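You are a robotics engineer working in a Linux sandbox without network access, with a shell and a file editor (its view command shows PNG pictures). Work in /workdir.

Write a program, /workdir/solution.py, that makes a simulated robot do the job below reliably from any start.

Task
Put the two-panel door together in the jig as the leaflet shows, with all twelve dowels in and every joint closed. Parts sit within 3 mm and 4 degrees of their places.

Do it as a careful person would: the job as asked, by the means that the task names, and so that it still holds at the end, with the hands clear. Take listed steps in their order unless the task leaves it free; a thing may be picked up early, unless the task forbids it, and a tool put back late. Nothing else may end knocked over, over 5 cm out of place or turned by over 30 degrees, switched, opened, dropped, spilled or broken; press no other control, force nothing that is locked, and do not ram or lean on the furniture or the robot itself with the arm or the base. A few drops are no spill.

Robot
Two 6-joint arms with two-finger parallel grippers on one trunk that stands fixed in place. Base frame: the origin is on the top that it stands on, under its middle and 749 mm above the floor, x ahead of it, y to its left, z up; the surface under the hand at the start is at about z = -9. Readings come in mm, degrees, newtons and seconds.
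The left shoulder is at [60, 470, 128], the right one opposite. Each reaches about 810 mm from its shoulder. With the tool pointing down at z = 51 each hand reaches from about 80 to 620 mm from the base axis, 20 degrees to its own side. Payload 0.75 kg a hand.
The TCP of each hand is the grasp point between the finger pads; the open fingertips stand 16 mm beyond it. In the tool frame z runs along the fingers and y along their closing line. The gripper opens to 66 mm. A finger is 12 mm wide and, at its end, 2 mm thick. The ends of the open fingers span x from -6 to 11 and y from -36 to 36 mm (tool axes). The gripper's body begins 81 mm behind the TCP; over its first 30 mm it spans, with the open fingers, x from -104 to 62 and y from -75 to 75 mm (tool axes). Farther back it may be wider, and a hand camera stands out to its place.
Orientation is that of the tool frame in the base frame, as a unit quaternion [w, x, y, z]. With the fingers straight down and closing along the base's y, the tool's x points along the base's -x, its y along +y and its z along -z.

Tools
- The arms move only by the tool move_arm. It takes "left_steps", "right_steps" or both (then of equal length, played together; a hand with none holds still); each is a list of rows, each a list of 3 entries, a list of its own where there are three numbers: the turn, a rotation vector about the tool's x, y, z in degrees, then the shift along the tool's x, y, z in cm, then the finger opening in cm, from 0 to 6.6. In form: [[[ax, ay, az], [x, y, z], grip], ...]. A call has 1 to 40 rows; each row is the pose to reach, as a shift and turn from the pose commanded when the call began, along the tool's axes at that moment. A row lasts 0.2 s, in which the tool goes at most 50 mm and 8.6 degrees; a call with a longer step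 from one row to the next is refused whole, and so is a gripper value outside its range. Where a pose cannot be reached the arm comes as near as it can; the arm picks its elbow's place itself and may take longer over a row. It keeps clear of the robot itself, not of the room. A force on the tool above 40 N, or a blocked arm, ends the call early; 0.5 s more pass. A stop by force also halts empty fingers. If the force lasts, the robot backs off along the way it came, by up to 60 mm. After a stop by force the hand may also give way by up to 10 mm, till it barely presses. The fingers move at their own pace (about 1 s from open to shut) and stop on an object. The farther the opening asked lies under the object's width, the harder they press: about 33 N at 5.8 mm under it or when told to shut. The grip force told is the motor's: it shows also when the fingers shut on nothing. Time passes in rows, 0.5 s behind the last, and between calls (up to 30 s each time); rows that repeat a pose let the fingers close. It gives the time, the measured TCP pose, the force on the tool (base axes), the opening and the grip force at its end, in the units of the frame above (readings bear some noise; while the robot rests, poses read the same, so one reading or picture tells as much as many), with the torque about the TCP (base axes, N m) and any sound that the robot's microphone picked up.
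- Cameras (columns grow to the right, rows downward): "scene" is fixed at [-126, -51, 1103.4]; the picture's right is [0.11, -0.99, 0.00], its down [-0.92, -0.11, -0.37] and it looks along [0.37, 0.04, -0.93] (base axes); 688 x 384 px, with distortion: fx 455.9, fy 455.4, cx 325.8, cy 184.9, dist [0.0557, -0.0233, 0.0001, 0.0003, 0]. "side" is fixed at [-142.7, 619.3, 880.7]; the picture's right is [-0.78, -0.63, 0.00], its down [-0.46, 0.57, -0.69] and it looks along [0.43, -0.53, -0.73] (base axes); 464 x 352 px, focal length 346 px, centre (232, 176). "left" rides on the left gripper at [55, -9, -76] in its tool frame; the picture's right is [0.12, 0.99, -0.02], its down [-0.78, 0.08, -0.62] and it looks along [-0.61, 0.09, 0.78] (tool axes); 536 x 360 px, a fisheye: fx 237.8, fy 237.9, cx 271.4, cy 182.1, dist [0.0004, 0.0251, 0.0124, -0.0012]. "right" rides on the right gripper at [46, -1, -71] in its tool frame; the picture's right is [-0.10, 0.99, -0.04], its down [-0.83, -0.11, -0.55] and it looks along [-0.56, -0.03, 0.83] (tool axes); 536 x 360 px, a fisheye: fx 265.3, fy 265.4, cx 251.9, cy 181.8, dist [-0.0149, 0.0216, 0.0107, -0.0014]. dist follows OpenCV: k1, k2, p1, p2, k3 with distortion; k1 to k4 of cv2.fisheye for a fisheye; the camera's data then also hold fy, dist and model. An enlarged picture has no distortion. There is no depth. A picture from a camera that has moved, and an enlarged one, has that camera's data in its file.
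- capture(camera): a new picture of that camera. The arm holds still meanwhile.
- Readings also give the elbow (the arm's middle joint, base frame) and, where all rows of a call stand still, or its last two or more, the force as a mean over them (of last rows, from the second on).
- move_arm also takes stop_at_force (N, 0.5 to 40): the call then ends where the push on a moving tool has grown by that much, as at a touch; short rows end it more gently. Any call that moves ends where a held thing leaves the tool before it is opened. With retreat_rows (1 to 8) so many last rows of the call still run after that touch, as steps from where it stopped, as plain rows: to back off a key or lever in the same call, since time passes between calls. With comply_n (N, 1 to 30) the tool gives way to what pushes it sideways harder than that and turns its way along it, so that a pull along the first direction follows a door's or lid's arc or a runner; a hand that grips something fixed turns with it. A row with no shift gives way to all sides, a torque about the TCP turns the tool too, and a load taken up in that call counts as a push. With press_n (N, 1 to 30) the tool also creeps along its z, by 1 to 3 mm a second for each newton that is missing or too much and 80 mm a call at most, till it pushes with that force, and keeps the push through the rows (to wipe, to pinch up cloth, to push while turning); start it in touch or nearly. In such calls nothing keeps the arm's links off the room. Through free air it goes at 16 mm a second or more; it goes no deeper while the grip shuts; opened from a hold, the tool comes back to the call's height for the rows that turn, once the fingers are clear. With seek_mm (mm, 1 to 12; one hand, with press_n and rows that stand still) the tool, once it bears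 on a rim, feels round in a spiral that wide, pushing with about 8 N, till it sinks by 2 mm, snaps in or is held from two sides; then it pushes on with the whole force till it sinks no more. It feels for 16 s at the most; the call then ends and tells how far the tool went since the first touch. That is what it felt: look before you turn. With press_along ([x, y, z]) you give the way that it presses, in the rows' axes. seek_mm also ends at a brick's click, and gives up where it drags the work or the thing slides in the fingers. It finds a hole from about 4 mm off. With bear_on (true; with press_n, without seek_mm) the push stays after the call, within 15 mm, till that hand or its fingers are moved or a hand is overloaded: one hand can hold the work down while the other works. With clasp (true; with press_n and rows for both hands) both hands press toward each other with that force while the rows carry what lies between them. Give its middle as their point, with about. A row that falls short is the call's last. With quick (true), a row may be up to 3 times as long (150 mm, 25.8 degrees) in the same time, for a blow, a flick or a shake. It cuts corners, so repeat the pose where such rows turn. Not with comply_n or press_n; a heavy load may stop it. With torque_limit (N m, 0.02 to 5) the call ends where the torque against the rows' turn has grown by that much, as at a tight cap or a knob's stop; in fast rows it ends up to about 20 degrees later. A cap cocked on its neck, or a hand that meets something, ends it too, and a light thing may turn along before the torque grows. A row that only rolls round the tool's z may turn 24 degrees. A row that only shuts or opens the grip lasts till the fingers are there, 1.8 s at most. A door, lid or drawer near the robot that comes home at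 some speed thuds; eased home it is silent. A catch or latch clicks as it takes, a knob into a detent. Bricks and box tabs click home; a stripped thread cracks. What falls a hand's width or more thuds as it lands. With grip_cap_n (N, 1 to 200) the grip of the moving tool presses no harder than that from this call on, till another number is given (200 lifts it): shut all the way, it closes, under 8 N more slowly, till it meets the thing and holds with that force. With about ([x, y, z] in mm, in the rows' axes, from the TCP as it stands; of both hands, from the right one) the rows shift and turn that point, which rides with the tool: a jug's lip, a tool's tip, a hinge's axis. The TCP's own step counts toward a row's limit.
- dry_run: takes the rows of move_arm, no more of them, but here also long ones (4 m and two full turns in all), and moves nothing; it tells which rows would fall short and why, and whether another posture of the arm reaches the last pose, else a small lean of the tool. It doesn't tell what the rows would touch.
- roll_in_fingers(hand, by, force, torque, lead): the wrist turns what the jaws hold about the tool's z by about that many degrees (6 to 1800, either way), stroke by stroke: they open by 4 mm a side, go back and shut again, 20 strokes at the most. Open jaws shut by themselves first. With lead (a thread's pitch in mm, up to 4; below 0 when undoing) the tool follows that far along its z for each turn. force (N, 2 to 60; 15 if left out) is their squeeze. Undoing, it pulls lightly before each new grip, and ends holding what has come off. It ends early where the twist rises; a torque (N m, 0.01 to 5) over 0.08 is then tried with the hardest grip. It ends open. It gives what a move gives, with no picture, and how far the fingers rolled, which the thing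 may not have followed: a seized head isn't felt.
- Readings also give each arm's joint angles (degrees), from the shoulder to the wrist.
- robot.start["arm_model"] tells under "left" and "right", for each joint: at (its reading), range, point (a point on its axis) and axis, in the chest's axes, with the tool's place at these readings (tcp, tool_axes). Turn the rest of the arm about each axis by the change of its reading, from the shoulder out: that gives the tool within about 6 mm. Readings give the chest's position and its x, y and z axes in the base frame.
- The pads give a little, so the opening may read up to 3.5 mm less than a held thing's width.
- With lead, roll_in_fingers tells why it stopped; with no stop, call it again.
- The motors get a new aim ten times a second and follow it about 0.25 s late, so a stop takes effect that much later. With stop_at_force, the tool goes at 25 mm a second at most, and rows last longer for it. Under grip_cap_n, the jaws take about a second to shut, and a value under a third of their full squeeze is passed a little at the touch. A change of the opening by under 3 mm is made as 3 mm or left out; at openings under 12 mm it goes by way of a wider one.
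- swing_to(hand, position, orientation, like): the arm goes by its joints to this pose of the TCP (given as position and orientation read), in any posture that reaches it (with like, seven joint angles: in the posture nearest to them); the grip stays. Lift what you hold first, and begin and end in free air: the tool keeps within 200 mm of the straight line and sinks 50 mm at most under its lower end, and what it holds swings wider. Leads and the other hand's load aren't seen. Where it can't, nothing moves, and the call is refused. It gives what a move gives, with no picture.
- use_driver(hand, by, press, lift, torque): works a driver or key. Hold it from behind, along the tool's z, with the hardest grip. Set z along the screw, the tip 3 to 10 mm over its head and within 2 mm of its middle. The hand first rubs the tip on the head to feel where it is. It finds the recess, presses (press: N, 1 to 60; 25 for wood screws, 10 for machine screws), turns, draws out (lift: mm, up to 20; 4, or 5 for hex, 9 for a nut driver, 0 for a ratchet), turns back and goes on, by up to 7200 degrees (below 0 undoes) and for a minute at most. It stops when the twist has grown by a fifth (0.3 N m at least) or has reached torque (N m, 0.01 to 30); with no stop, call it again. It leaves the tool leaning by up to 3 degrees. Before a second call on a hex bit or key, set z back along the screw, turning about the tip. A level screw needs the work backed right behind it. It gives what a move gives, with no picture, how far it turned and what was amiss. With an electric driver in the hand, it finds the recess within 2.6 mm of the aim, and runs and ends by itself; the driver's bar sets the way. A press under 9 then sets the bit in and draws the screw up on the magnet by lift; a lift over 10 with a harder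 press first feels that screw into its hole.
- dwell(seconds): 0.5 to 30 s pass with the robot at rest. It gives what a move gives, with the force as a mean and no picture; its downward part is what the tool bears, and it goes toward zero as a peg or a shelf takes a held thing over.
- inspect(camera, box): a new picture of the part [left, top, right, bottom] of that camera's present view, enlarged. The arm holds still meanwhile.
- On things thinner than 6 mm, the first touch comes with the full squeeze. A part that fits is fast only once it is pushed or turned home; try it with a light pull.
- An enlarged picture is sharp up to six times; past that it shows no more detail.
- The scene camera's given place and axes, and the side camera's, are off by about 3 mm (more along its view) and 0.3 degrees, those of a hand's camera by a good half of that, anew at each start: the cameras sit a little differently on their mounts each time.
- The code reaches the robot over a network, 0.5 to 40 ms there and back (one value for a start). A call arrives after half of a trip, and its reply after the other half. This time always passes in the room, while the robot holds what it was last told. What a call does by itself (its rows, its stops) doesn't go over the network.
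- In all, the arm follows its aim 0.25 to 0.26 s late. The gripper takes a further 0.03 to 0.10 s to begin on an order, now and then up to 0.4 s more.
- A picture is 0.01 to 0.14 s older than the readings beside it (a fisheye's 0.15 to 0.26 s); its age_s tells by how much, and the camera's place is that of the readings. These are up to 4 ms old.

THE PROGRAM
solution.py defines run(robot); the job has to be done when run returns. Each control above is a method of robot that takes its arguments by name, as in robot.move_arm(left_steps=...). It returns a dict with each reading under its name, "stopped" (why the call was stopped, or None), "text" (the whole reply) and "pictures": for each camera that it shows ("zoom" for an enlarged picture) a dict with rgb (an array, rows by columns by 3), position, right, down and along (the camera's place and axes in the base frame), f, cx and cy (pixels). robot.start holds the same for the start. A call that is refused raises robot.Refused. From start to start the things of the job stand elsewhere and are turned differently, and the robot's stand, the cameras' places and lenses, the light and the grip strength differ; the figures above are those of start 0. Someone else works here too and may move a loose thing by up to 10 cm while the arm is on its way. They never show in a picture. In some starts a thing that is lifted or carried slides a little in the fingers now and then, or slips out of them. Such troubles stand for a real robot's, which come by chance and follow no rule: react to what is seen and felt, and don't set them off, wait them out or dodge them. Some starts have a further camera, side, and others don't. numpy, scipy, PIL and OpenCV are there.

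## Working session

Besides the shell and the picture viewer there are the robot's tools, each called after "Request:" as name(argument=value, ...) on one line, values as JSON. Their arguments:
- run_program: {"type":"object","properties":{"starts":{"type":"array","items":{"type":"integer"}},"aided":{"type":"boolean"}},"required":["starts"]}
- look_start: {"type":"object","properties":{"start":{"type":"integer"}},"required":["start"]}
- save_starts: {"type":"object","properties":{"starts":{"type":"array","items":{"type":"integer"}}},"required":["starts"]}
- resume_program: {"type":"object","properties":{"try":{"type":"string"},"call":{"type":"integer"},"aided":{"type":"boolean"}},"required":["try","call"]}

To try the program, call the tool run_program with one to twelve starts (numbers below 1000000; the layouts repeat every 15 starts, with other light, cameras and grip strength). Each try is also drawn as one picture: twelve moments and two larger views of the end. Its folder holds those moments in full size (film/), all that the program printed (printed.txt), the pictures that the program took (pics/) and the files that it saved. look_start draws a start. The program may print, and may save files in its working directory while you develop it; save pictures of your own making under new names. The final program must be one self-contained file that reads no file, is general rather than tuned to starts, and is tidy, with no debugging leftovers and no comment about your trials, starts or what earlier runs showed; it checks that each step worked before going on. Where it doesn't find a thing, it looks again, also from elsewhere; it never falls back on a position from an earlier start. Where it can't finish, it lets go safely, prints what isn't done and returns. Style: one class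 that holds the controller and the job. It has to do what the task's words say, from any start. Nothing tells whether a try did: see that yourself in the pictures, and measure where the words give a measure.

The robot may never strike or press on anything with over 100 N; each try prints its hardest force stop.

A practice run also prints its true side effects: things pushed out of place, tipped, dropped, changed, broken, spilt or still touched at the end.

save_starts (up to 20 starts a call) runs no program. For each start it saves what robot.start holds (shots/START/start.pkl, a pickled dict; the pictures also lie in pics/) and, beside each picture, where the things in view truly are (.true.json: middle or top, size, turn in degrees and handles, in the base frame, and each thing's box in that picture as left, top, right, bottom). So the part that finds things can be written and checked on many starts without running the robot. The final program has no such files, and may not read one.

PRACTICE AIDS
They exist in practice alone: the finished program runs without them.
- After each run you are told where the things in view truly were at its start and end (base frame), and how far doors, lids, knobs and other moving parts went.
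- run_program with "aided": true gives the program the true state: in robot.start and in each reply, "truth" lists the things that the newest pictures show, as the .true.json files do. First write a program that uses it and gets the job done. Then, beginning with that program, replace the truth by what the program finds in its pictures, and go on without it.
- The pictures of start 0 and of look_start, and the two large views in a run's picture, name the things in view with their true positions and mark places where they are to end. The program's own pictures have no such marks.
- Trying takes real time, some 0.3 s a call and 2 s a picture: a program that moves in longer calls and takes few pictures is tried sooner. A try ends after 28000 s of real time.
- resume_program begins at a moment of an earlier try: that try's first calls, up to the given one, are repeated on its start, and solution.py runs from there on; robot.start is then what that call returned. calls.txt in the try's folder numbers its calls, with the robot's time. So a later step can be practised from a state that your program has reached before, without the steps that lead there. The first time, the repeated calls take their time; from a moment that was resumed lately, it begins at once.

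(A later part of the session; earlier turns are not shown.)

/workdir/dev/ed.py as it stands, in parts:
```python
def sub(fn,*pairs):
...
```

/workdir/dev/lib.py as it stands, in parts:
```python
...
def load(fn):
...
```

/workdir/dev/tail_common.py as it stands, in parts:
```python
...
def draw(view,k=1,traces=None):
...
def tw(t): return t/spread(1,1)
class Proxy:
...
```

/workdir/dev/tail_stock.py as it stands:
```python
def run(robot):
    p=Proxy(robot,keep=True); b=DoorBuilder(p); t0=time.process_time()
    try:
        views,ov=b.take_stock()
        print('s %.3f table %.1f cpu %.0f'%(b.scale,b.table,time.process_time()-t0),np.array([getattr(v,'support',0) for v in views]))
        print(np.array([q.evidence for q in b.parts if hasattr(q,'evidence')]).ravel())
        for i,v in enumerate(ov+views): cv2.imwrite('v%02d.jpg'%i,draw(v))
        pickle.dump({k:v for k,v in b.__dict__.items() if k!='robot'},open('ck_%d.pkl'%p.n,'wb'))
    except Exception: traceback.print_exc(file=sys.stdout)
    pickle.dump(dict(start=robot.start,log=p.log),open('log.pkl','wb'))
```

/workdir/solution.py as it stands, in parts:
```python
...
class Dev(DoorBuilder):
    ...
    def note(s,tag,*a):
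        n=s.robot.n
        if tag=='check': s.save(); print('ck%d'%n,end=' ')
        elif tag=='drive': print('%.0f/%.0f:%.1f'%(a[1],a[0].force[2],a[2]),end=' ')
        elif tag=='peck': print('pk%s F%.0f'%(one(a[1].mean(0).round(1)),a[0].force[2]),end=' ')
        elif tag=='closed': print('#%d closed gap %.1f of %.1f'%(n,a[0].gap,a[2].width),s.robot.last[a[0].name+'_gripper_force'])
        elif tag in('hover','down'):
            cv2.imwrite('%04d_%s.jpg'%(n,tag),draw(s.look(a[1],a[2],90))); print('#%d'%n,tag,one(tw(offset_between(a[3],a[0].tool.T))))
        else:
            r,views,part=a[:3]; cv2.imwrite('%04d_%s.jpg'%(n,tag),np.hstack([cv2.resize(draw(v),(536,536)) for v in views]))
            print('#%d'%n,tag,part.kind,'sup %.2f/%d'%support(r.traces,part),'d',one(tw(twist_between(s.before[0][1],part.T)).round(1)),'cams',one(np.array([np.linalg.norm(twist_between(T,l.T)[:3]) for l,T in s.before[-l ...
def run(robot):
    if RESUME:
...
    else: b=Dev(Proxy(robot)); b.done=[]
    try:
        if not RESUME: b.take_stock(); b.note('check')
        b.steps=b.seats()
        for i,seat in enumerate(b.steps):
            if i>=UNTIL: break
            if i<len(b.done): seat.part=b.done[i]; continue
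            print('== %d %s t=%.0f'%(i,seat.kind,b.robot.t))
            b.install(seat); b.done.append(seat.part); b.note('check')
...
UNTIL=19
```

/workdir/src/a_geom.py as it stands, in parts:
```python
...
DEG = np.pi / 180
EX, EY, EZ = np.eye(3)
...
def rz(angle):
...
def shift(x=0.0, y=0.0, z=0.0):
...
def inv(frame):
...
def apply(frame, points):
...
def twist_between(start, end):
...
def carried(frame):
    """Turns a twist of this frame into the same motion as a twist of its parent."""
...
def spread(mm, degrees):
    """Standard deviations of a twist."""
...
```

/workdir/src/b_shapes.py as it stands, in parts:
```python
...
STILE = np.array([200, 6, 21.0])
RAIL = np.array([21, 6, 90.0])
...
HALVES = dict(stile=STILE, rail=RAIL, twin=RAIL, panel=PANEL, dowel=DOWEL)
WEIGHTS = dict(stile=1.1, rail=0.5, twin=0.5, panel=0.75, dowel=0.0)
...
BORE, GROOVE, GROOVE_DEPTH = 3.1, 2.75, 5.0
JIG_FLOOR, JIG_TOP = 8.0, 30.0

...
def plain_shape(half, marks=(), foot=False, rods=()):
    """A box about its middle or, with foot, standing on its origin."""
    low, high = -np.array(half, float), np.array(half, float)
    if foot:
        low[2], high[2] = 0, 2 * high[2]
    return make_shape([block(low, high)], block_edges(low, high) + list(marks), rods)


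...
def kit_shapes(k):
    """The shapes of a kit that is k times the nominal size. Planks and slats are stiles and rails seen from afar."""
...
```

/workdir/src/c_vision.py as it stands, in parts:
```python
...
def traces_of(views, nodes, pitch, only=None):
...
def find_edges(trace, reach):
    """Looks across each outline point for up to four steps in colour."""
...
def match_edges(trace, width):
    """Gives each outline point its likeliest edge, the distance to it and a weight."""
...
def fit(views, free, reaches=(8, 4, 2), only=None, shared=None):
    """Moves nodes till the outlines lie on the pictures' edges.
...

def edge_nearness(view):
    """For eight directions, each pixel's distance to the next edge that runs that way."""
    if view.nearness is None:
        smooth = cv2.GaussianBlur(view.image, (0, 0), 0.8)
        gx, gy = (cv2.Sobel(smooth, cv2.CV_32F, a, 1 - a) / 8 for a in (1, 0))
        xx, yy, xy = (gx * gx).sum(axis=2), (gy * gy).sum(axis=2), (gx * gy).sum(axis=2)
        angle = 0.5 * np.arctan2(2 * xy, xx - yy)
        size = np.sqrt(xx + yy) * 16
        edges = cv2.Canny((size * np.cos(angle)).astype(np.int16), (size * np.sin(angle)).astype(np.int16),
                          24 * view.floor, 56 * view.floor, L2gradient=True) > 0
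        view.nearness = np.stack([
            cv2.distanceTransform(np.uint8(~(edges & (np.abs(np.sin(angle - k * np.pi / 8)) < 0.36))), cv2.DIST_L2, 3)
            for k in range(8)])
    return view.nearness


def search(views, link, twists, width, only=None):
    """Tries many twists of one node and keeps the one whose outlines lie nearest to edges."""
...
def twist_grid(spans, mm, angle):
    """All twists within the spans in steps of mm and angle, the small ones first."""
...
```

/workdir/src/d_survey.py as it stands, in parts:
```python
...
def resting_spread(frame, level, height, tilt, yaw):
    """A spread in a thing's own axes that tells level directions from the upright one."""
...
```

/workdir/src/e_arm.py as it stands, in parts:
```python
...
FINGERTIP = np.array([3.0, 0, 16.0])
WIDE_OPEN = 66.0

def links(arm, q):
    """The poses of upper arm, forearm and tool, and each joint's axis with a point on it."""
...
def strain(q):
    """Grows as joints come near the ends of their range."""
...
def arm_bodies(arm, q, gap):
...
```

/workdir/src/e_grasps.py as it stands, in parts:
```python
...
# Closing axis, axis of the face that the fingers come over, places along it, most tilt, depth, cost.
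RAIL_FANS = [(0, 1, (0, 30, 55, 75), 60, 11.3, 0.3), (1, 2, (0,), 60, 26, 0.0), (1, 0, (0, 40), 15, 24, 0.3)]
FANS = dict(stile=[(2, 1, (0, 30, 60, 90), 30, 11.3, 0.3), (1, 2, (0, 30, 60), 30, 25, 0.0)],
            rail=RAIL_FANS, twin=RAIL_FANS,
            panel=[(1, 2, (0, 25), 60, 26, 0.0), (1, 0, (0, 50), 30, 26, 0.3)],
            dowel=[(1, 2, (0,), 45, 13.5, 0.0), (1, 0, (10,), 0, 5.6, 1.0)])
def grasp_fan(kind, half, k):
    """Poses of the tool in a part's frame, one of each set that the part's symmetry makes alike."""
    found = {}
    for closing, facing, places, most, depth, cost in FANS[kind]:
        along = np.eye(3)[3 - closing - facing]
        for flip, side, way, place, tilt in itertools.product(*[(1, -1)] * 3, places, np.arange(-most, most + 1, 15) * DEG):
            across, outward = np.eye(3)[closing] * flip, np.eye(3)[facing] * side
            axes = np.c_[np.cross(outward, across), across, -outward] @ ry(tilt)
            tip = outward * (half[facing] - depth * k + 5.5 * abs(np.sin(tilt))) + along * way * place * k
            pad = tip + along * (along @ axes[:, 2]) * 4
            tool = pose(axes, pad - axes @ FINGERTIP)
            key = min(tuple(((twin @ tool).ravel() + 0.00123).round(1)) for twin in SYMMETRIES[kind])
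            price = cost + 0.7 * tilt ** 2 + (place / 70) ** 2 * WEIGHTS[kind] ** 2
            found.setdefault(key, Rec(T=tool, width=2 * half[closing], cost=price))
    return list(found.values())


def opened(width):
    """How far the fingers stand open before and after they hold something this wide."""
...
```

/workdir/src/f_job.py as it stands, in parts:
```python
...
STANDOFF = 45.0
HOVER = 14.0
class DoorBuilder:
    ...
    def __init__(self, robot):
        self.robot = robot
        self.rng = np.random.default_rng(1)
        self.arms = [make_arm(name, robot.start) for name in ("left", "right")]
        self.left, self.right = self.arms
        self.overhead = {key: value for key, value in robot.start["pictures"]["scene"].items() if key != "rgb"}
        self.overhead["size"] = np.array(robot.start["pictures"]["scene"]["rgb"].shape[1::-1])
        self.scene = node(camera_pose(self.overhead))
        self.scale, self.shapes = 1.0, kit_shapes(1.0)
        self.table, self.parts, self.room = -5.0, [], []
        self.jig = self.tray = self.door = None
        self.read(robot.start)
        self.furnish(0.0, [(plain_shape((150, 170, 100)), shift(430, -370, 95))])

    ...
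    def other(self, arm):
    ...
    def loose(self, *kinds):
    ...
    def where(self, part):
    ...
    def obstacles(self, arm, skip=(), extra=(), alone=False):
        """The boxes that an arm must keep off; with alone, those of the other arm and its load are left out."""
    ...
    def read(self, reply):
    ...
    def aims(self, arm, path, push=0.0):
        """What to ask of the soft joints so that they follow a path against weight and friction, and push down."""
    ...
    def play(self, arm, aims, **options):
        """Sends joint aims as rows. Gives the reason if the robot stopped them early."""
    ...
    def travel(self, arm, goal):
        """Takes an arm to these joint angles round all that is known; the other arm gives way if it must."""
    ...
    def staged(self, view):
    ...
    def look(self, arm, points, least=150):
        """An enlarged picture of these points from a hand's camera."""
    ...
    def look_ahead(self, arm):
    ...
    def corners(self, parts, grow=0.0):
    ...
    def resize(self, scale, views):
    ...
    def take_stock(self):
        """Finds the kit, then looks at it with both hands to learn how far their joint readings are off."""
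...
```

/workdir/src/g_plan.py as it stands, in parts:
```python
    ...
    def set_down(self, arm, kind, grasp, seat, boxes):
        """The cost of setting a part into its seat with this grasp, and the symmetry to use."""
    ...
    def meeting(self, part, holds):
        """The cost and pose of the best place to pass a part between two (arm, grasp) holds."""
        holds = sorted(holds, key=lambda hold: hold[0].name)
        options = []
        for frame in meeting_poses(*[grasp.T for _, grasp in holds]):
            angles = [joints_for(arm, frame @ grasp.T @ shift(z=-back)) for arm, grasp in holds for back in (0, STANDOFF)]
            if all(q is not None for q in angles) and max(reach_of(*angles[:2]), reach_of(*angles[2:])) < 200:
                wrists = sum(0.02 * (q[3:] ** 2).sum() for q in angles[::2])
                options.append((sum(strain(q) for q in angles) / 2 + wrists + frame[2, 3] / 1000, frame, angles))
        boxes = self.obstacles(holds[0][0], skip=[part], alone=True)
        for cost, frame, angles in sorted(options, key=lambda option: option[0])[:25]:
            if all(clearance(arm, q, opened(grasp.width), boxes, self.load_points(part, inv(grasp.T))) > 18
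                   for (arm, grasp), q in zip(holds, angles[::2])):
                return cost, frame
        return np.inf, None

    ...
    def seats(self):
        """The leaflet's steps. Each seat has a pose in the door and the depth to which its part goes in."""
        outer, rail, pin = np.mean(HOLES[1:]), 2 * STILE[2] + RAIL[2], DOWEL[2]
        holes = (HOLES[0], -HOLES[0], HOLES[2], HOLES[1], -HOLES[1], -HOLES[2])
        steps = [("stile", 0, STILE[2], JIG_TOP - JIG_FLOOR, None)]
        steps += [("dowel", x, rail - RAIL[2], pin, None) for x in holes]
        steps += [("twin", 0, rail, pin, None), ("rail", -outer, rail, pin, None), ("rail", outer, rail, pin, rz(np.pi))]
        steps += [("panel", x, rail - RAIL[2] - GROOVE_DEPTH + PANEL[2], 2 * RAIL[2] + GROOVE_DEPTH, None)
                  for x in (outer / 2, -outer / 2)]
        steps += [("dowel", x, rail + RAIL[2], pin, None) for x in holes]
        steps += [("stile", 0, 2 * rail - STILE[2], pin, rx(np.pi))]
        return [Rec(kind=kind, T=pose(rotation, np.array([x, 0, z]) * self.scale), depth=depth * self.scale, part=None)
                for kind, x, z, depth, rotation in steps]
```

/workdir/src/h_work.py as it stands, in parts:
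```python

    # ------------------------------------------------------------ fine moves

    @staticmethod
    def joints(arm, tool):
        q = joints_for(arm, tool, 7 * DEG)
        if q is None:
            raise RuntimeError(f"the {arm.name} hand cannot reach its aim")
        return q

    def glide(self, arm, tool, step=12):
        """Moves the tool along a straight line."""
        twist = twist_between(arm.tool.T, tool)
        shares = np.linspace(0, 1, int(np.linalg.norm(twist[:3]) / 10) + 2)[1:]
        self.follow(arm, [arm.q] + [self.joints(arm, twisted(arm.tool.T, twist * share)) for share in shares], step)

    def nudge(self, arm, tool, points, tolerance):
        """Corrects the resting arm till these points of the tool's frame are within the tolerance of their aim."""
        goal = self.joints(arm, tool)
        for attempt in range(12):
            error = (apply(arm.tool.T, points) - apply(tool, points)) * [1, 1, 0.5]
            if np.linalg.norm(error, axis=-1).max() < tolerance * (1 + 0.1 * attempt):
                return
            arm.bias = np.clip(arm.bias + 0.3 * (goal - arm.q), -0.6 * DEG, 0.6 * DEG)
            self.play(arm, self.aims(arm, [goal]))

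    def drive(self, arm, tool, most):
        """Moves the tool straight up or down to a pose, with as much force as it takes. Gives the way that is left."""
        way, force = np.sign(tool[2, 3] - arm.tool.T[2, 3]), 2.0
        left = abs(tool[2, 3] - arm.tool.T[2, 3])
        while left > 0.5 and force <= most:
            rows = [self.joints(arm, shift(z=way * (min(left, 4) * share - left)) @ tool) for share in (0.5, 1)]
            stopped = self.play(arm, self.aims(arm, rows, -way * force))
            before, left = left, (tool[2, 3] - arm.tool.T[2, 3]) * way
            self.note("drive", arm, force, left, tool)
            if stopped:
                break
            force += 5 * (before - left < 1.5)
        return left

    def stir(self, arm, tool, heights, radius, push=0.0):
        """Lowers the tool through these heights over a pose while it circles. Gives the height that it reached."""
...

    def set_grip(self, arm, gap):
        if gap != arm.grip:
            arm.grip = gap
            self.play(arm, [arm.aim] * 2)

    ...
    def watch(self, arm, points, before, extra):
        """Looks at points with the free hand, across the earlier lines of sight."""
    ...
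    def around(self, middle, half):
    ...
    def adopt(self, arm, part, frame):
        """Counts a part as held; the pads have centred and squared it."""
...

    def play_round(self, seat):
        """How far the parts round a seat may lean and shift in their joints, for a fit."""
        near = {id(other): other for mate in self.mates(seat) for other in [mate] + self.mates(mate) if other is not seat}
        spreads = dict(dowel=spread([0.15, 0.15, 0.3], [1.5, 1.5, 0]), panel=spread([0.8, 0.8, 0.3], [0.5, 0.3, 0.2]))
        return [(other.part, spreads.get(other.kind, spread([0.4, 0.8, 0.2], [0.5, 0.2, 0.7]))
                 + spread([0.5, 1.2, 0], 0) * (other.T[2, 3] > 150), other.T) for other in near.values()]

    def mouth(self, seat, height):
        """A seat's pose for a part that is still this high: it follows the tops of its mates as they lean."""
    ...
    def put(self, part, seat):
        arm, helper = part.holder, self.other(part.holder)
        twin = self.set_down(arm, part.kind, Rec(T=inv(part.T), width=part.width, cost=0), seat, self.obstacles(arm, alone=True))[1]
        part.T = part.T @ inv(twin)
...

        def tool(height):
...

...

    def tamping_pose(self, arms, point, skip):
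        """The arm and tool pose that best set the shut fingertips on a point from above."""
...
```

View /tmp/m.jpg

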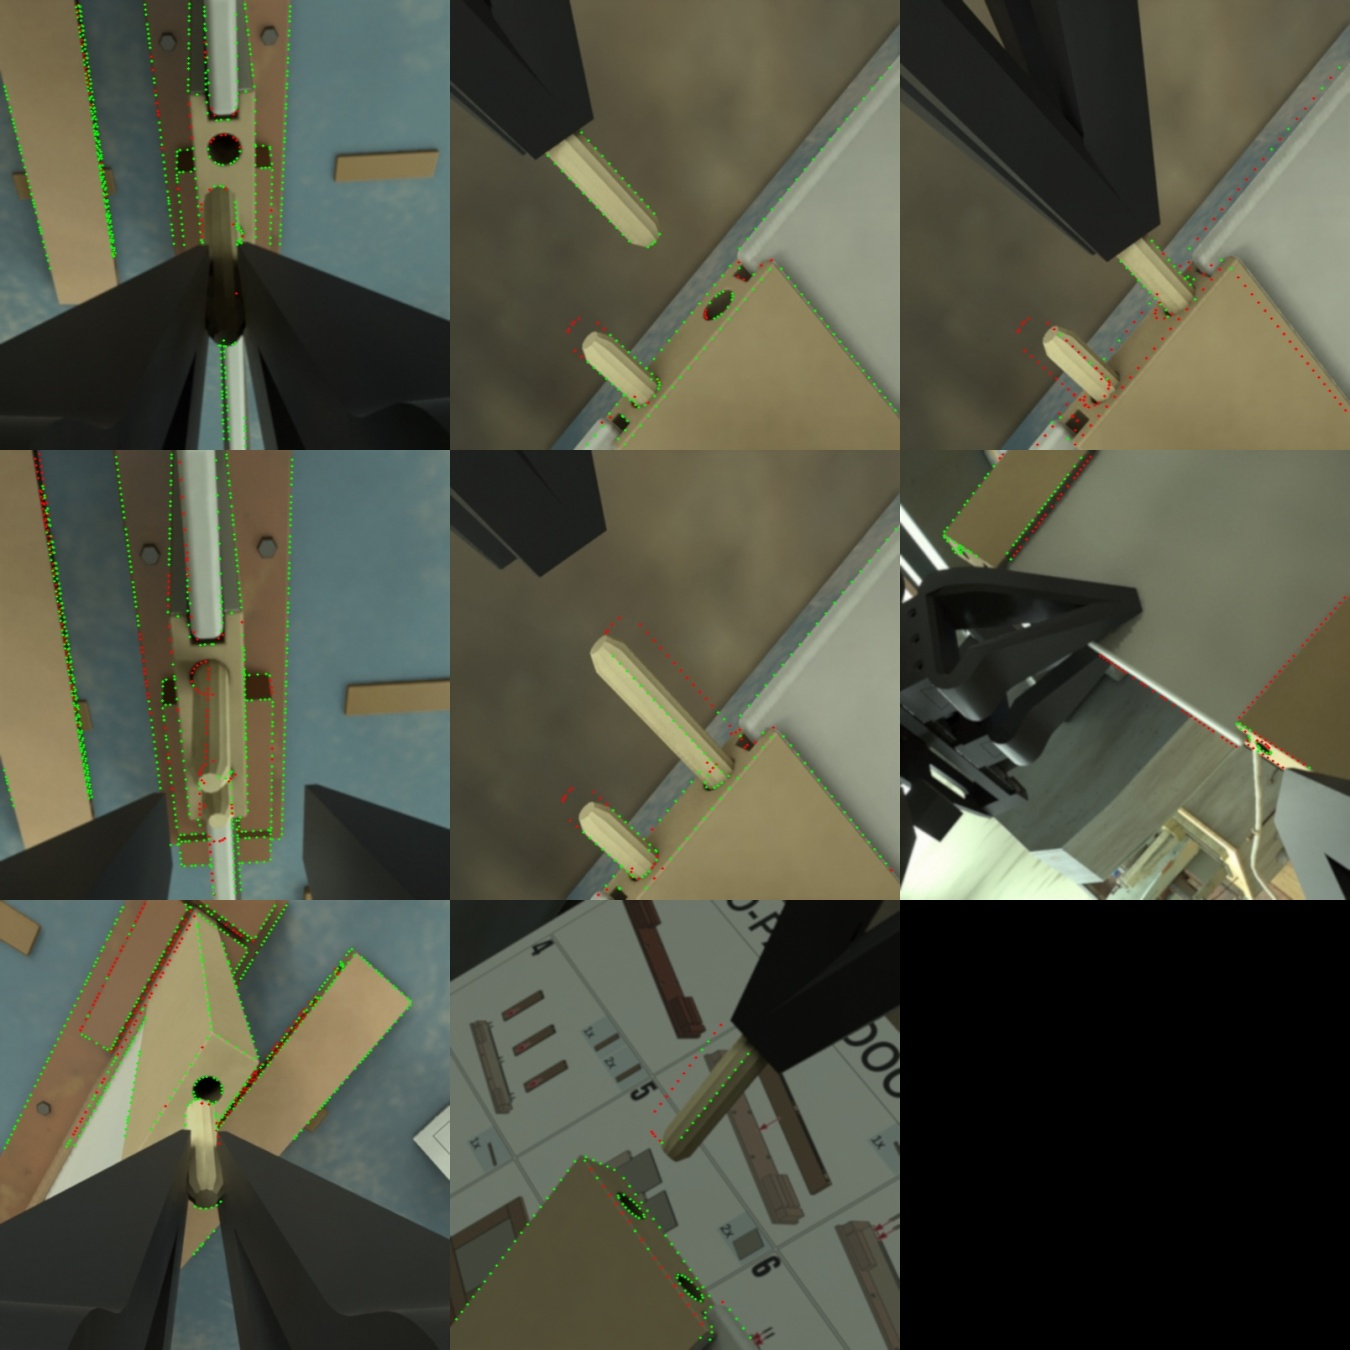

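```bash
cd /workdir
python3 - <<'E'
exec(open('/workdir/dev/ed.py').read())
sub('src/b_shapes.py','JIG_FLOOR, JIG_TOP = ','RAIL_HOLE = 20.0\nJIG_FLOOR, JIG_TOP = ')
sub('src/g_plan.py','("dowel", x, rail + RAIL[2], pin, None)','("dowel", x, rail + RAIL[2] + pin - RAIL_HOLE, RAIL_HOLE, None)',
'2 * rail - STILE[2], pin, rx','2 * rail - STILE[2], 2 * pin - RAIL_HOLE, rx','depth=depth * self.scale, part=None)','depth=depth * self.scale,\n                    part=None, done=False)',
'''                options.append((sum(strain(q) for q in angles) / 2 + wrists + frame''','''                pivoting = sum((np.cross(grasp.T[:3, 3] + 10 * grasp.T[:3, 2], frame[2, :3]) @ grasp.T[:3, 1]
                                * WEIGHTS[part.kind] / 60) ** 2 for _, grasp in holds)
                options.append((sum(strain(q) for q in angles) / 2 + wrists + pivoting + frame''')
sub('src/e_grasps.py','''(1, 2, (0,), 60, 26, 0.0), (1, 0, (0, 40), 15, 24, 0.3)]''','''(1, 2, (0,), 60, 26, 0.0), (1, 2, (0,), 30, 45, 0.0),
             (1, 0, (0, 40), 15, 24, 0.3)]''',
'''panel=[(1, 2, (0, 25), 60, 26, 0.0), (1, 0, (0, 50), 30, 26, 0.3)]''','''panel=[(1, 2, (0, 25), 60, depth, 0.0) for depth in (26, 42, 58)] + [(1, 0, (0, 40), 30, 45, 0.3)]''',
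'''(place / 70) ** 2 * WEIGHTS[kind] ** 2''','''pad @ pad * (WEIGHTS[kind] / 60) ** 2''')
sub('src/e_arm.py','WIDE_OPEN = 66.0','PAD = np.array([3.0, 0, 11.0])\nWIDE_OPEN = 66.0')
sub('src/c_vision.py','''def edge_nearness(view):''','''def agreement(views, link):
    """The share of a thing's outline that lies within a third of a millimetre of an edge; short lines count more."""
    hits, total = 0.0, 0.5
    for trace in traces_of(views, [], 8, [link]):
        find_edges(trace, 5)
        match_edges(trace, 2.5)
        _, line_of, counts = np.unique(trace.lines, return_inverse=True, return_counts=True)
        weights = counts[line_of] ** -0.5
        hits += weights @ ((np.abs(trace.gap) < np.maximum(1.4, trace.view.f / trace.depth / 3)) & (trace.weight > 0.02))
        total += weights.sum()
    return hits / total


def edge_nearness(view):''')
sub('src/f_job.py','self.table, self.parts, self.room = -5.0, [], []','self.table, self.parts, self.room, self.steps = -5.0, [], [], []')
s=open('src/h_work.py').read()
keep={n:s[s.index('    def %s('%n):].split('\n\n')[0] for n in ('joints','glide','nudge','set_grip','watch','around','adopt','mates','play_round','mouth','tamping_pose')}
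open('src/h_work.py','w').write('''
    # ------------------------------------------------------------ fine moves

%(joints)s

%(glide)s

%(nudge)s

    def stir(self, arm, tool, heights, radius, push=0.0):
        """Takes the tool through these heights over a pose while it circles. Gives where its work ends up from there."""
        rows = [shift(*rz(1.1 * row) @ EX * radius + height * EZ) @ tool for row, height in enumerate(heights[:-1])]
        rows.append(shift(z=heights[-1]) @ tool)
        arm.overloaded = self.play(arm, self.aims(arm, [self.joints(arm, row) for row in rows], push))
        point = arm.held.T[:3, 3] if arm.held else FINGERTIP
        self.note("stir", arm, apply(arm.tool.T, point) - apply(tool, point), push)
        return apply(arm.tool.T, point) - apply(tool, point)

    def drive(self, arm, tool, most, enough=0.5, way=-1):
        """Moves the tool down (or up) to a pose with as much force as it takes. Gives the way that is left."""
        left, force, steer = (tool[2, 3] - arm.tool.T[2, 3]) * way, 2.0, np.zeros(3)
        while left > enough and force <= most:
            heights = way * (min(left + 1, 4) * np.array([0.5, 1]) - left)
            offset = self.stir(arm, shift(*steer) @ tool, heights, 0, -way * force) + steer
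            before, left = left, -way * offset[2]
            if arm.overloaded:
                break
            force += 5 * (before - left < 1.5)
            steer = np.clip(steer - 0.4 * offset * [1, 1, 0], -2.5, 2.5)
        return left

%(set_grip)s

    # ------------------------------------------------------------ measuring

%(around)s

    def measure(self, views, free, reaches, only=None):
        """Fits parts to the views, and with them the door's lean and the small errors that the arms have just here."""
        tools = [view.chain[0] for view in views] + [arm.tool for arm in self.arms if arm.held]
        free = list({id(tool): (tool, spread(0.7, 0.12)) for tool in tools}.values()) + free
        if any(part.placed for part in self.parts):
            free.append((self.door, spread([0.6, 0.2, 0.1], [0.3, 0.02, 0.04])))
        fit([self.staged(view) for view in views], free, reaches, only)
        for arm in self.arms:
            arm.base = arm.tool.T @ inv(links(arm, arm.q).tool) @ arm.base

    def settle(self, views, part, doubt, twists, others=()):
        """Fits a part from where it is thought to be and from the best of many twists. Gives how well it then agrees."""
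        self.measure(views, list(others), (14, 8, 4, 2), [other for other in self.parts if other is not part])
        start, trials = part.T, []
        for handicap, candidates in ((0, twists[:1]), (0.04, twists)):
            part.T = start
            search(views, part, candidates, 4, [part])
            fit(views, [(part, doubt)], (12, 6, 3), [part])
            trials.append((agreement(views, part) - handicap, part.T))
        part.T = max(trials, key=lambda trial: trial[0])[1]
        self.measure(views, [(part, doubt)] + list(others), (4, 2))
        self.note("settled", views, part, start, trials)
        return agreement(views, part)

    def settle_in_hand(self, views, part, others=()):
        """Fits a held part, which may have slid between the pads or pivoted about them."""
        to_part = carried(inv(part.T) @ shift(*PAD))
        step, angle = (0.5, 1.5 * DEG) if part.kind == "dowel" else (1.0, 0.4 * DEG)
        twists = twist_grid(spread([9 * step, 0, 9 * step], [0, 12, 0]), step, angle)
        return self.settle(views, part, to_part * spread([2, 0.4, 2], [1, 3, 1]), twists @ to_part.T, others)

    def own_view(self, arm, part):
        if part.kind == "dowel":
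            return self.look(arm, self.around(self.where(part)[:3, 3] - 8 * EZ, [20, 20, 28]), 110)
        return self.look_ahead(arm)

%(watch)s

    # ------------------------------------------------------------ taking and passing parts

    def close_on(self, arm, part, grasp):
        """Shuts the fingers that stand round a part and counts it as held."""
        frame = self.where(part)
        self.nudge(arm, frame @ grasp.T, PAD, 0.7 if part.kind == "dowel" else 1.2)
        self.set_grip(arm, 0.0)
        if not max(grasp.width - 4, 1.5) < arm.gap < grasp.width + 2:
            raise RuntimeError(f"the {part.kind} is not in the fingers")
        self.adopt(arm, part, self.where(part))
        arm.width = grasp.width

%(adopt)s

    def pick(self, arm, part, grasp):
        self.set_grip(arm, opened(grasp.width))
        self.travel(arm, self.joints(arm, shift(z=STANDOFF) @ part.T @ grasp.T))
        twists = twist_grid(resting_spread(part.T, 5, 0, 0, 0), 0.5, 1)
        if self.settle([self.own_view(arm, part)], part, resting_spread(part.T, 2, 0.7, 1.5, 1), twists) < 0.45:
            raise RuntimeError(f"the {part.kind} is not where it was")
        self.glide(arm, shift(z=16) @ part.T @ grasp.T)
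        self.glide(arm, part.T @ grasp.T, 6)
        self.close_on(arm, part, grasp)
        start = arm.tool.T
        if part.kind == "dowel":
            self.glide(arm, shift(z=8) @ start, 4)
            if arm.tool.T[2, 3] < start[2, 3] + 4 and self.drive(arm, shift(z=16) @ start, 27, way=1) > 3:
                raise RuntimeError("the dowel does not come out")
        self.glide(arm, shift(z=STANDOFF) @ start, 8)

    def hand_over(self, part, take, frame):
        giver, taker = part.holder, self.other(part.holder)
        self.travel(giver, self.joints(giver, frame @ inv(part.T)))
        self.set_grip(taker, opened(take.width))
        self.travel(taker, self.joints(taker, self.where(part) @ take.T @ shift(z=-STANDOFF)))
        if self.settle_in_hand([self.own_view(arm, part) for arm in self.arms], part) < 0.45:
            raise RuntimeError(f"the {part.kind} has shifted in the fingers")
        self.glide(taker, self.where(part) @ take.T @ shift(z=-30))
        self.glide(taker, self.where(part) @ take.T, 8)
        self.close_on(taker, part, take)
        self.set_grip(giver, opened(giver.width))
        self.glide(giver, giver.tool.T @ shift(z=-STANDOFF))

    # ------------------------------------------------------------ fitting parts

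%(mates)s

%(play_round)s

%(mouth)s

    def over(self, seat, part, height):
        """The tool's pose when it holds its part at this height over a seat."""
        return shift(z=height) @ self.door.T @ self.mouth(seat, height) @ inv(part.T)

    def joint_spots(self, seat, height):
        """What to look at to see a part's foot, at this height over its seat, and what it goes onto."""
        half = HALVES[seat.kind] * self.scale
        foot = seat.T[:3, 3] + EZ * (height - half[2])
        if seat.kind == "stile":
            return [self.around(apply(self.door.T, foot + EX * x * half[0]), [40, 10, 30]) for x in (0.9, 0, -0.9)
                    if x or foot[2] > 100]
        return [self.around(apply(self.door.T, foot), [half[0] + 15, 10, 25])] * 2

    def feel_in(self, arm, rim, radius):
        """Feels for the way in with a held part, from the tool pose at which it meets its mate."""
        half = HALVES[arm.held.kind] * self.scale
        feet = apply(arm.held.T, [(side * half[0], 0, -half[2] * np.sign((rim @ arm.held.T)[2, 2])) for side in (-1, 1)])
        self.glide(arm, shift(z=2.5) @ rim, 5)
        self.nudge(arm, shift(z=2.5) @ rim, feet, 0.7)
        height = self.stir(arm, rim, np.r_[np.linspace(1, -2.5, 11), -3.5, -4.5], radius)[2]
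        for push in (1, 3, 6):
            if -3 < height < -0.3:
                height = self.stir(arm, rim, np.full(7, -5.0), 1.0, push)[2]
        return height <= -3

    def put(self, part, seat):
        """Lines a held part up over its seat, starts it into its joint and lets go."""
        arm, helper = part.holder, self.other(part.holder)
        grasp = Rec(T=inv(part.T), width=arm.width, cost=0)
        part.T = part.T @ inv(self.set_down(arm, part.kind, grasp, seat, self.obstacles(arm, alone=True))[1])
        self.travel(arm, self.joints(arm, self.over(seat, part, seat.depth + HOVER)))
        path = arm_bodies(arm, self.joints(arm, self.over(seat, part, 0)), arm.gap)
        for attempt in range(4):
            views = [self.own_view(arm, part)]
            for spot in self.joint_spots(seat, seat.depth + 8):
                views += self.watch(helper, spot, views[-1:], path)
            if self.settle_in_hand(views, part, self.play_round(seat)) < 0.45:
                raise RuntimeError(f"the {part.kind} has shifted in the fingers")
            if any(self.feel_in(arm, self.over(seat, part, seat.depth), radius + 0.3 * attempt) for radius in (0.5, 0.9)):
                break
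            self.glide(arm, self.over(seat, part, seat.depth + 8), 5)
        else:
            raise RuntimeError(f"the {part.kind} does not go in")
        if part.kind == "dowel":
            self.nudge(arm, self.over(seat, part, seat.depth - 4.3), PAD, 0.7)
            self.stir(arm, self.over(seat, part, seat.depth), [-5, -6, -7], 0)
        else:
            if part.kind == "panel":
                self.glide(arm, self.over(seat, part, 8), 6)
            self.drive(arm, self.over(seat, part, 0), 7, 1.0)
            self.play(arm, self.aims(arm, [arm.q]))
        part.T, part.holder, arm.held = inv(self.door.T) @ self.where(part), None, None
        part.placed, seat.part = True, part
        self.set_grip(arm, opened(arm.width))
        self.glide(arm, shift(z=25) @ arm.tool.T if part.kind == "dowel" else arm.tool.T @ shift(z=-STANDOFF))

%(tamping_pose)s

    def tamp(self, seat, spot):
        """Presses on a spot of a placed part with shut fingers. Gives how high that spot then still stands."""
        point, goal = apply(self.where(seat.part), spot), apply(self.door.T @ self.mouth(seat, 0), spot)
        arm, tool, tip = self.tamping_pose(self.arms, point, [seat.part])
        self.set_grip(arm, 0.0)
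        self.travel(arm, self.joints(arm, shift(z=20) @ tool))
        self.measure([self.own_view(arm, seat.part)], [], (14, 8, 4, 2))
        self.glide(arm, shift(z=3) @ tool, 6)
        self.nudge(arm, shift(z=3) @ tool, tip, 0.8)
        self.stir(arm, tool, [1, -1, -2], 0)
        left = self.drive(arm, shift(*goal - point - EZ) @ tool, 32, 1.3) - 1
        self.glide(arm, shift(z=25) @ arm.tool.T)
        seat.part.T = shift(z=max(left, 0)) @ self.mouth(seat, 0)
        return left

    def standing(self, seat):
        """Looks at a placed part from two sides. Gives the spot on its top that stands highest over its place, and how high."""
        part = seat.part
        arm = min(self.arms, key=lambda arm: np.linalg.norm(arm.tool.T[:3, 3] - self.where(part)[:3, 3]))
        views = [self.own_view(arm, part)]
        spots = [self.corners([part], 15)] * 2 if part.kind != "stile" else self.joint_spots(seat, 25 * (seat is self.steps[0]))
        for spot in spots:
            views += self.watch(self.other(arm), spot, views[-1:], [])
        to_part = carried(inv(part.T) @ shift(*part.T[:3, 3] - 12 * EZ))
        if part.kind == "dowel":
            twists = twist_grid(spread([0, 0, 8], [8, 8, 0]), 0.5, 1.3 * DEG) @ to_part.T
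            fits = self.settle(views, part, spread([0.5, 0.5, 2], [3, 3, 0]), twists, self.play_round(seat))
        else:
            twists = twist_grid(spread([2, 3, 10], 0), 0.5, 1) @ to_part.T
            fits = self.settle(views, part, spread([1, 1, 2], 1), twists, self.play_round(seat))
        half = HALVES[part.kind] * self.scale
        spots = np.array([(x * half[0], 0, half[2] * seat.T[2, 2]) for x in ((-0.8, 0.8) if part.kind == "stile" else (0,))])
        errors = apply(part.T, spots) - apply(seat.T, spots)
        self.note("standing", errors)
        if fits < 0.45 or np.abs(errors[:, :2]).max() > 12:
            raise RuntimeError(f"the {part.kind} does not stand in its place")
        return spots[errors[:, 2].argmax()], errors[:, 2].max()

    def press_home(self, seat):
        for _ in range(5):
            spot, height = self.standing(seat)
            if height < 1.0:
                seat.done = True
                return
            self.tamp(seat, spot)
        raise RuntimeError(f"the {seat.kind} does not go home")

    def advance(self, seat):
        """Makes the next move toward filling a seat."""
        if seat.part:
            return self.press_home(seat)
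        part = self.left.held or self.right.held or self.loose(seat.kind)[-1 if seat.kind == "dowel" else 0]
        plan = self.plan(part, seat)
        if not part.holder:
            return self.pick(plan.start.arm, part, plan.start.grasp)
        return self.hand_over(part, plan.take, plan.frame) if plan.take else self.put(part, seat)
'''%keep)
sub('src/g_plan.py','width=part.width','width=arm.width')
E
cat > dev/tail_job.py <<'E'
RESUME=None; UNTIL=99; FIX=lambda b:0; SKIP=()
def one(x): return ' '.join(str(x).replace('[','[ ').replace(']',' ]').split()).replace('[ ','[').replace(' ]',']').replace('-0. ','0 ').replace('. ',' ')
LOG=open('log.txt','w')
def log(*a,**k): print(*a,**k,file=LOG,flush=True)
class Dev(DoorBuilder):
    def save(s):
        pickle.dump({k:v for k,v in s.__dict__.items() if k not in('robot','shapes')},open('ck_%d.pkl'%s.robot.n,'wb')); log('ck%d'%s.robot.n,end=' ')
    def note(s,tag,*a):
        n=s.robot.n
        if tag=='stir': log('%.0f/%.0f%s'%(a[2],a[0].force[2],one(a[1].round(1))),end=' ')
        elif tag=='standing': log('stands',one(a[0].round(1)),end=' ')
        elif tag=='settled':
            views,part,start,trials=a; f=sys._getframe(2)
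            while f.f_code.co_name.startswith('settle'): f=f.f_back
            tag=f.f_code.co_name
            cv2.imwrite('%04d_%s.jpg'%(n,tag),np.hstack([cv2.resize(draw(v),(536,536)) for v in views]))
            log('\n#%d'%n,tag,'%.2f'%agreement(views,part),one(np.array([t[0] for t in trials])),'d',one(tw(twist_between(start,part.T)).round(1)),end=' ')
def run(robot):
    t0=time.time()
    if RESUME:
        b=Dev.__new__(Dev); b.__dict__.update(pickle.load(open('/workdir/runs/%s/ck_%d.pkl'%RESUME,'rb'))); b.robot=Proxy(robot,RESUME[1]); b.shapes=kit_shapes(b.scale); FIX(b)
    else: b=Dev(Proxy(robot))
    try:
        if not RESUME: b.take_stock(); b.steps=b.seats(); b.save()
        for i,seat in enumerate(b.steps[:UNTIL]):
            if seat.done or i in SKIP: continue
            log('\n== %d %s t=%.0f'%(i,seat.kind,b.robot.t),end=' ')
            while not seat.done: b.advance(seat); b.save()
    except Exception: print(traceback.format_exc()[-300:]); log(traceback.format_exc())
    print('done %d real %.0f cpu %.0f'%(sum(s.done for s in b.steps),time.time()-t0,time.process_time()))
E
cat > /tmp/x.py <<'E'
def FIX(b):
    b.steps=b.seats()
    for s,p in zip(b.steps,b.done): s.part=p; s.done=True
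E
dev/build.sh job "RESUME=('025_start1',588)" UNTIL=14 "$(cat /tmp/x.py)"
```

```text
(no output)
```

Request:
resume_program(try="025_start1", call=588, aided=true)

```text
start 1: the program ran to its end; ended at 1049 s after 1 calls; force stops 0; side effects: the hand isn't clear of pd panel0; picture: runs/026_start1/film.png
truly, at the start (base frame, mm): door stile middle [377.0, 22.0, 8.0], turned -98.0 degrees; door stile middle [199.0, 49.0, 8.0], turned -95.0 degrees; single-grooved rail middle [321.0, 267.0, 13.0], turned -103.0 degrees; twin-grooved rail middle [316.0, 354.0, 13.0], turned -92.0 degrees; single-grooved rail middle [334.0, 436.0, 13.0], turned -111.0 degrees; door panel middle [331.0, -344.0, 93.0], turned -95.0 degrees; door panel middle [396.0, -349.0, 93.0], turned -95.0 degrees; fluted dowel middle [201.0, -262.0, 21.0], turned -95.0 degrees; fluted dowel middle [199.0, -290.0, 21.0], turned -95.0 degrees; fluted dowel middle [197.0, -318.0, 21.0], turned -95.0 degrees; fluted dowel middle [194.0, -346.0, 21.0], turned -95.0 degrees; fluted dowel middle [192.0, -374.0, 21.0], turned -95.0 degrees; fluted dowel middle [190.0, -402.0, 21.0], turned -95.0 degrees; fluted dowel middle [233.0, -265.0, 21.0], turned -95.0 degrees; fluted dowel middle [231.0, -293.0, 21.0], turned -95.0 degrees; fluted dowel middle [228.0, -321.0, 21.0], turned -95.0 degrees
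truly, at the end (base frame, mm): door stile middle [377.0, 22.0, 8.0], turned -98.0 degrees; door stile middle [295.0, 5.0, 27.0], turned 85.0 degrees; single-grooved rail middle [309.0, 172.0, 131.0], turned -95.0 degrees; twin-grooved rail middle [295.0, 5.0, 131.0], turned -95.0 degrees; single-grooved rail middle [281.0, -162.0, 131.0], turned 85.0 degrees; door panel middle [288.0, -77.0, 130.0], turned -95.0 degrees; door panel middle [302.0, 90.0, 130.0], turned -95.0 degrees; fluted dowel middle [194.0, -346.0, 21.0], turned -95.0 degrees; fluted dowel middle [192.0, -374.0, 21.0], turned -95.0 degrees; fluted dowel middle [190.0, -402.0, 21.0], turned -95.0 degrees; fluted dowel middle [308.0, 163.0, 47.0], turned 85.0 degrees; fluted dowel middle [226.0, -349.0, 21.0], turned -95.0 degrees; fluted dowel middle [224.0, -377.0, 21.0], turned -95.0 degrees; fluted dowel middle [221.0, -405.0, 21.0], turned -95.0 degrees; door leaflet middle [618.0, 335.0, 136.0], turned -102.0 degrees
^^^^^^^^^^^^^^^^^^^^^^^^^^^
  File "solution.py", line 1532, in pick
    self.travel(arm, self.joints(arm, shift(z=STANDOFF) @ part.T @ grasp.T))
                     ~~~~~~~~~~~^^^^^^^^^^^^^^^^^^^^^^^^^^^^^^^^^^^^^^^^^^^
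TypeError: DoorBuilder.joints() takes 2 positional arguments but 3 were given

done 12 real 1 cpu 1
```

```bash
cd /workdir/runs/026_start1; cat log.txt
```

```text
== 12 dowel t=0 Traceback (most recent call last):
  File "solution.py", line 1774, in run
    while not seat.done: b.advance(seat); b.save()
                         ~~~~~~~~~^^^^^^
  File "solution.py", line 1711, in advance
    return self.pick(plan.start.arm, part, plan.start.grasp)
           ~~~~~~~~~^^^^^^^^^^^^^^^^^^^^^^^^^^^^^^^^^^^^^^^^
  File "solution.py", line 1532, in pick
    self.travel(arm, self.joints(arm, shift(z=STANDOFF) @ part.T @ grasp.T))
                     ~~~~~~~~~~~^^^^^^^^^^^^^^^^^^^^^^^^^^^^^^^^^^^^^^^^^^^
TypeError: DoorBuilder.joints() takes 2 positional arguments but 3 were given
```

```bash
cd /workdir && wc -l src/*.py dev/*.py && cat dev/build.sh
```

```text
   106 src/a_geom.py
   164 src/b_shapes.py
   253 src/c_vision.py
    81 src/d_survey.py
   225 src/e_arm.py
    61 src/e_grasps.py
   398 src/f_job.py
   111 src/g_plan.py
   313 src/h_work.py
    38 dev/ba.py
    11 dev/ed.py
   119 dev/expA.py
    44 dev/geo.py
    48 dev/kin.py
     5 dev/lib.py
     7 dev/m.py
    23 dev/ortho.py
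    20 dev/p1.py
    17 dev/plot.py
    25 dev/servo.py
    31 dev/servo2.py
    54 dev/survey.py
    11 dev/t1.py
    54 dev/t2.py
    19 dev/t3.py
    25 dev/t4.py
    24 dev/t4b.py
    25 dev/t5.py
    12 dev/t6.py
     9 dev/t7.py
    24 dev/t8.py
    12 dev/t8b.py
    12 dev/t8c.py
    17 dev/t9.py
    34 dev/tail_common.py
    30 dev/tail_job.py
    17 dev/tail_servo.py
    10 dev/tail_stock.py
  2489 total
#!/bin/bash
cd /workdir; cat src/[a-y]*.py dev/tail_common.py dev/tail_$1.py > solution.py; shift; for l in "$@"; do echo "$l" >> solution.py; done; python3 -m py_compile solution.py
```

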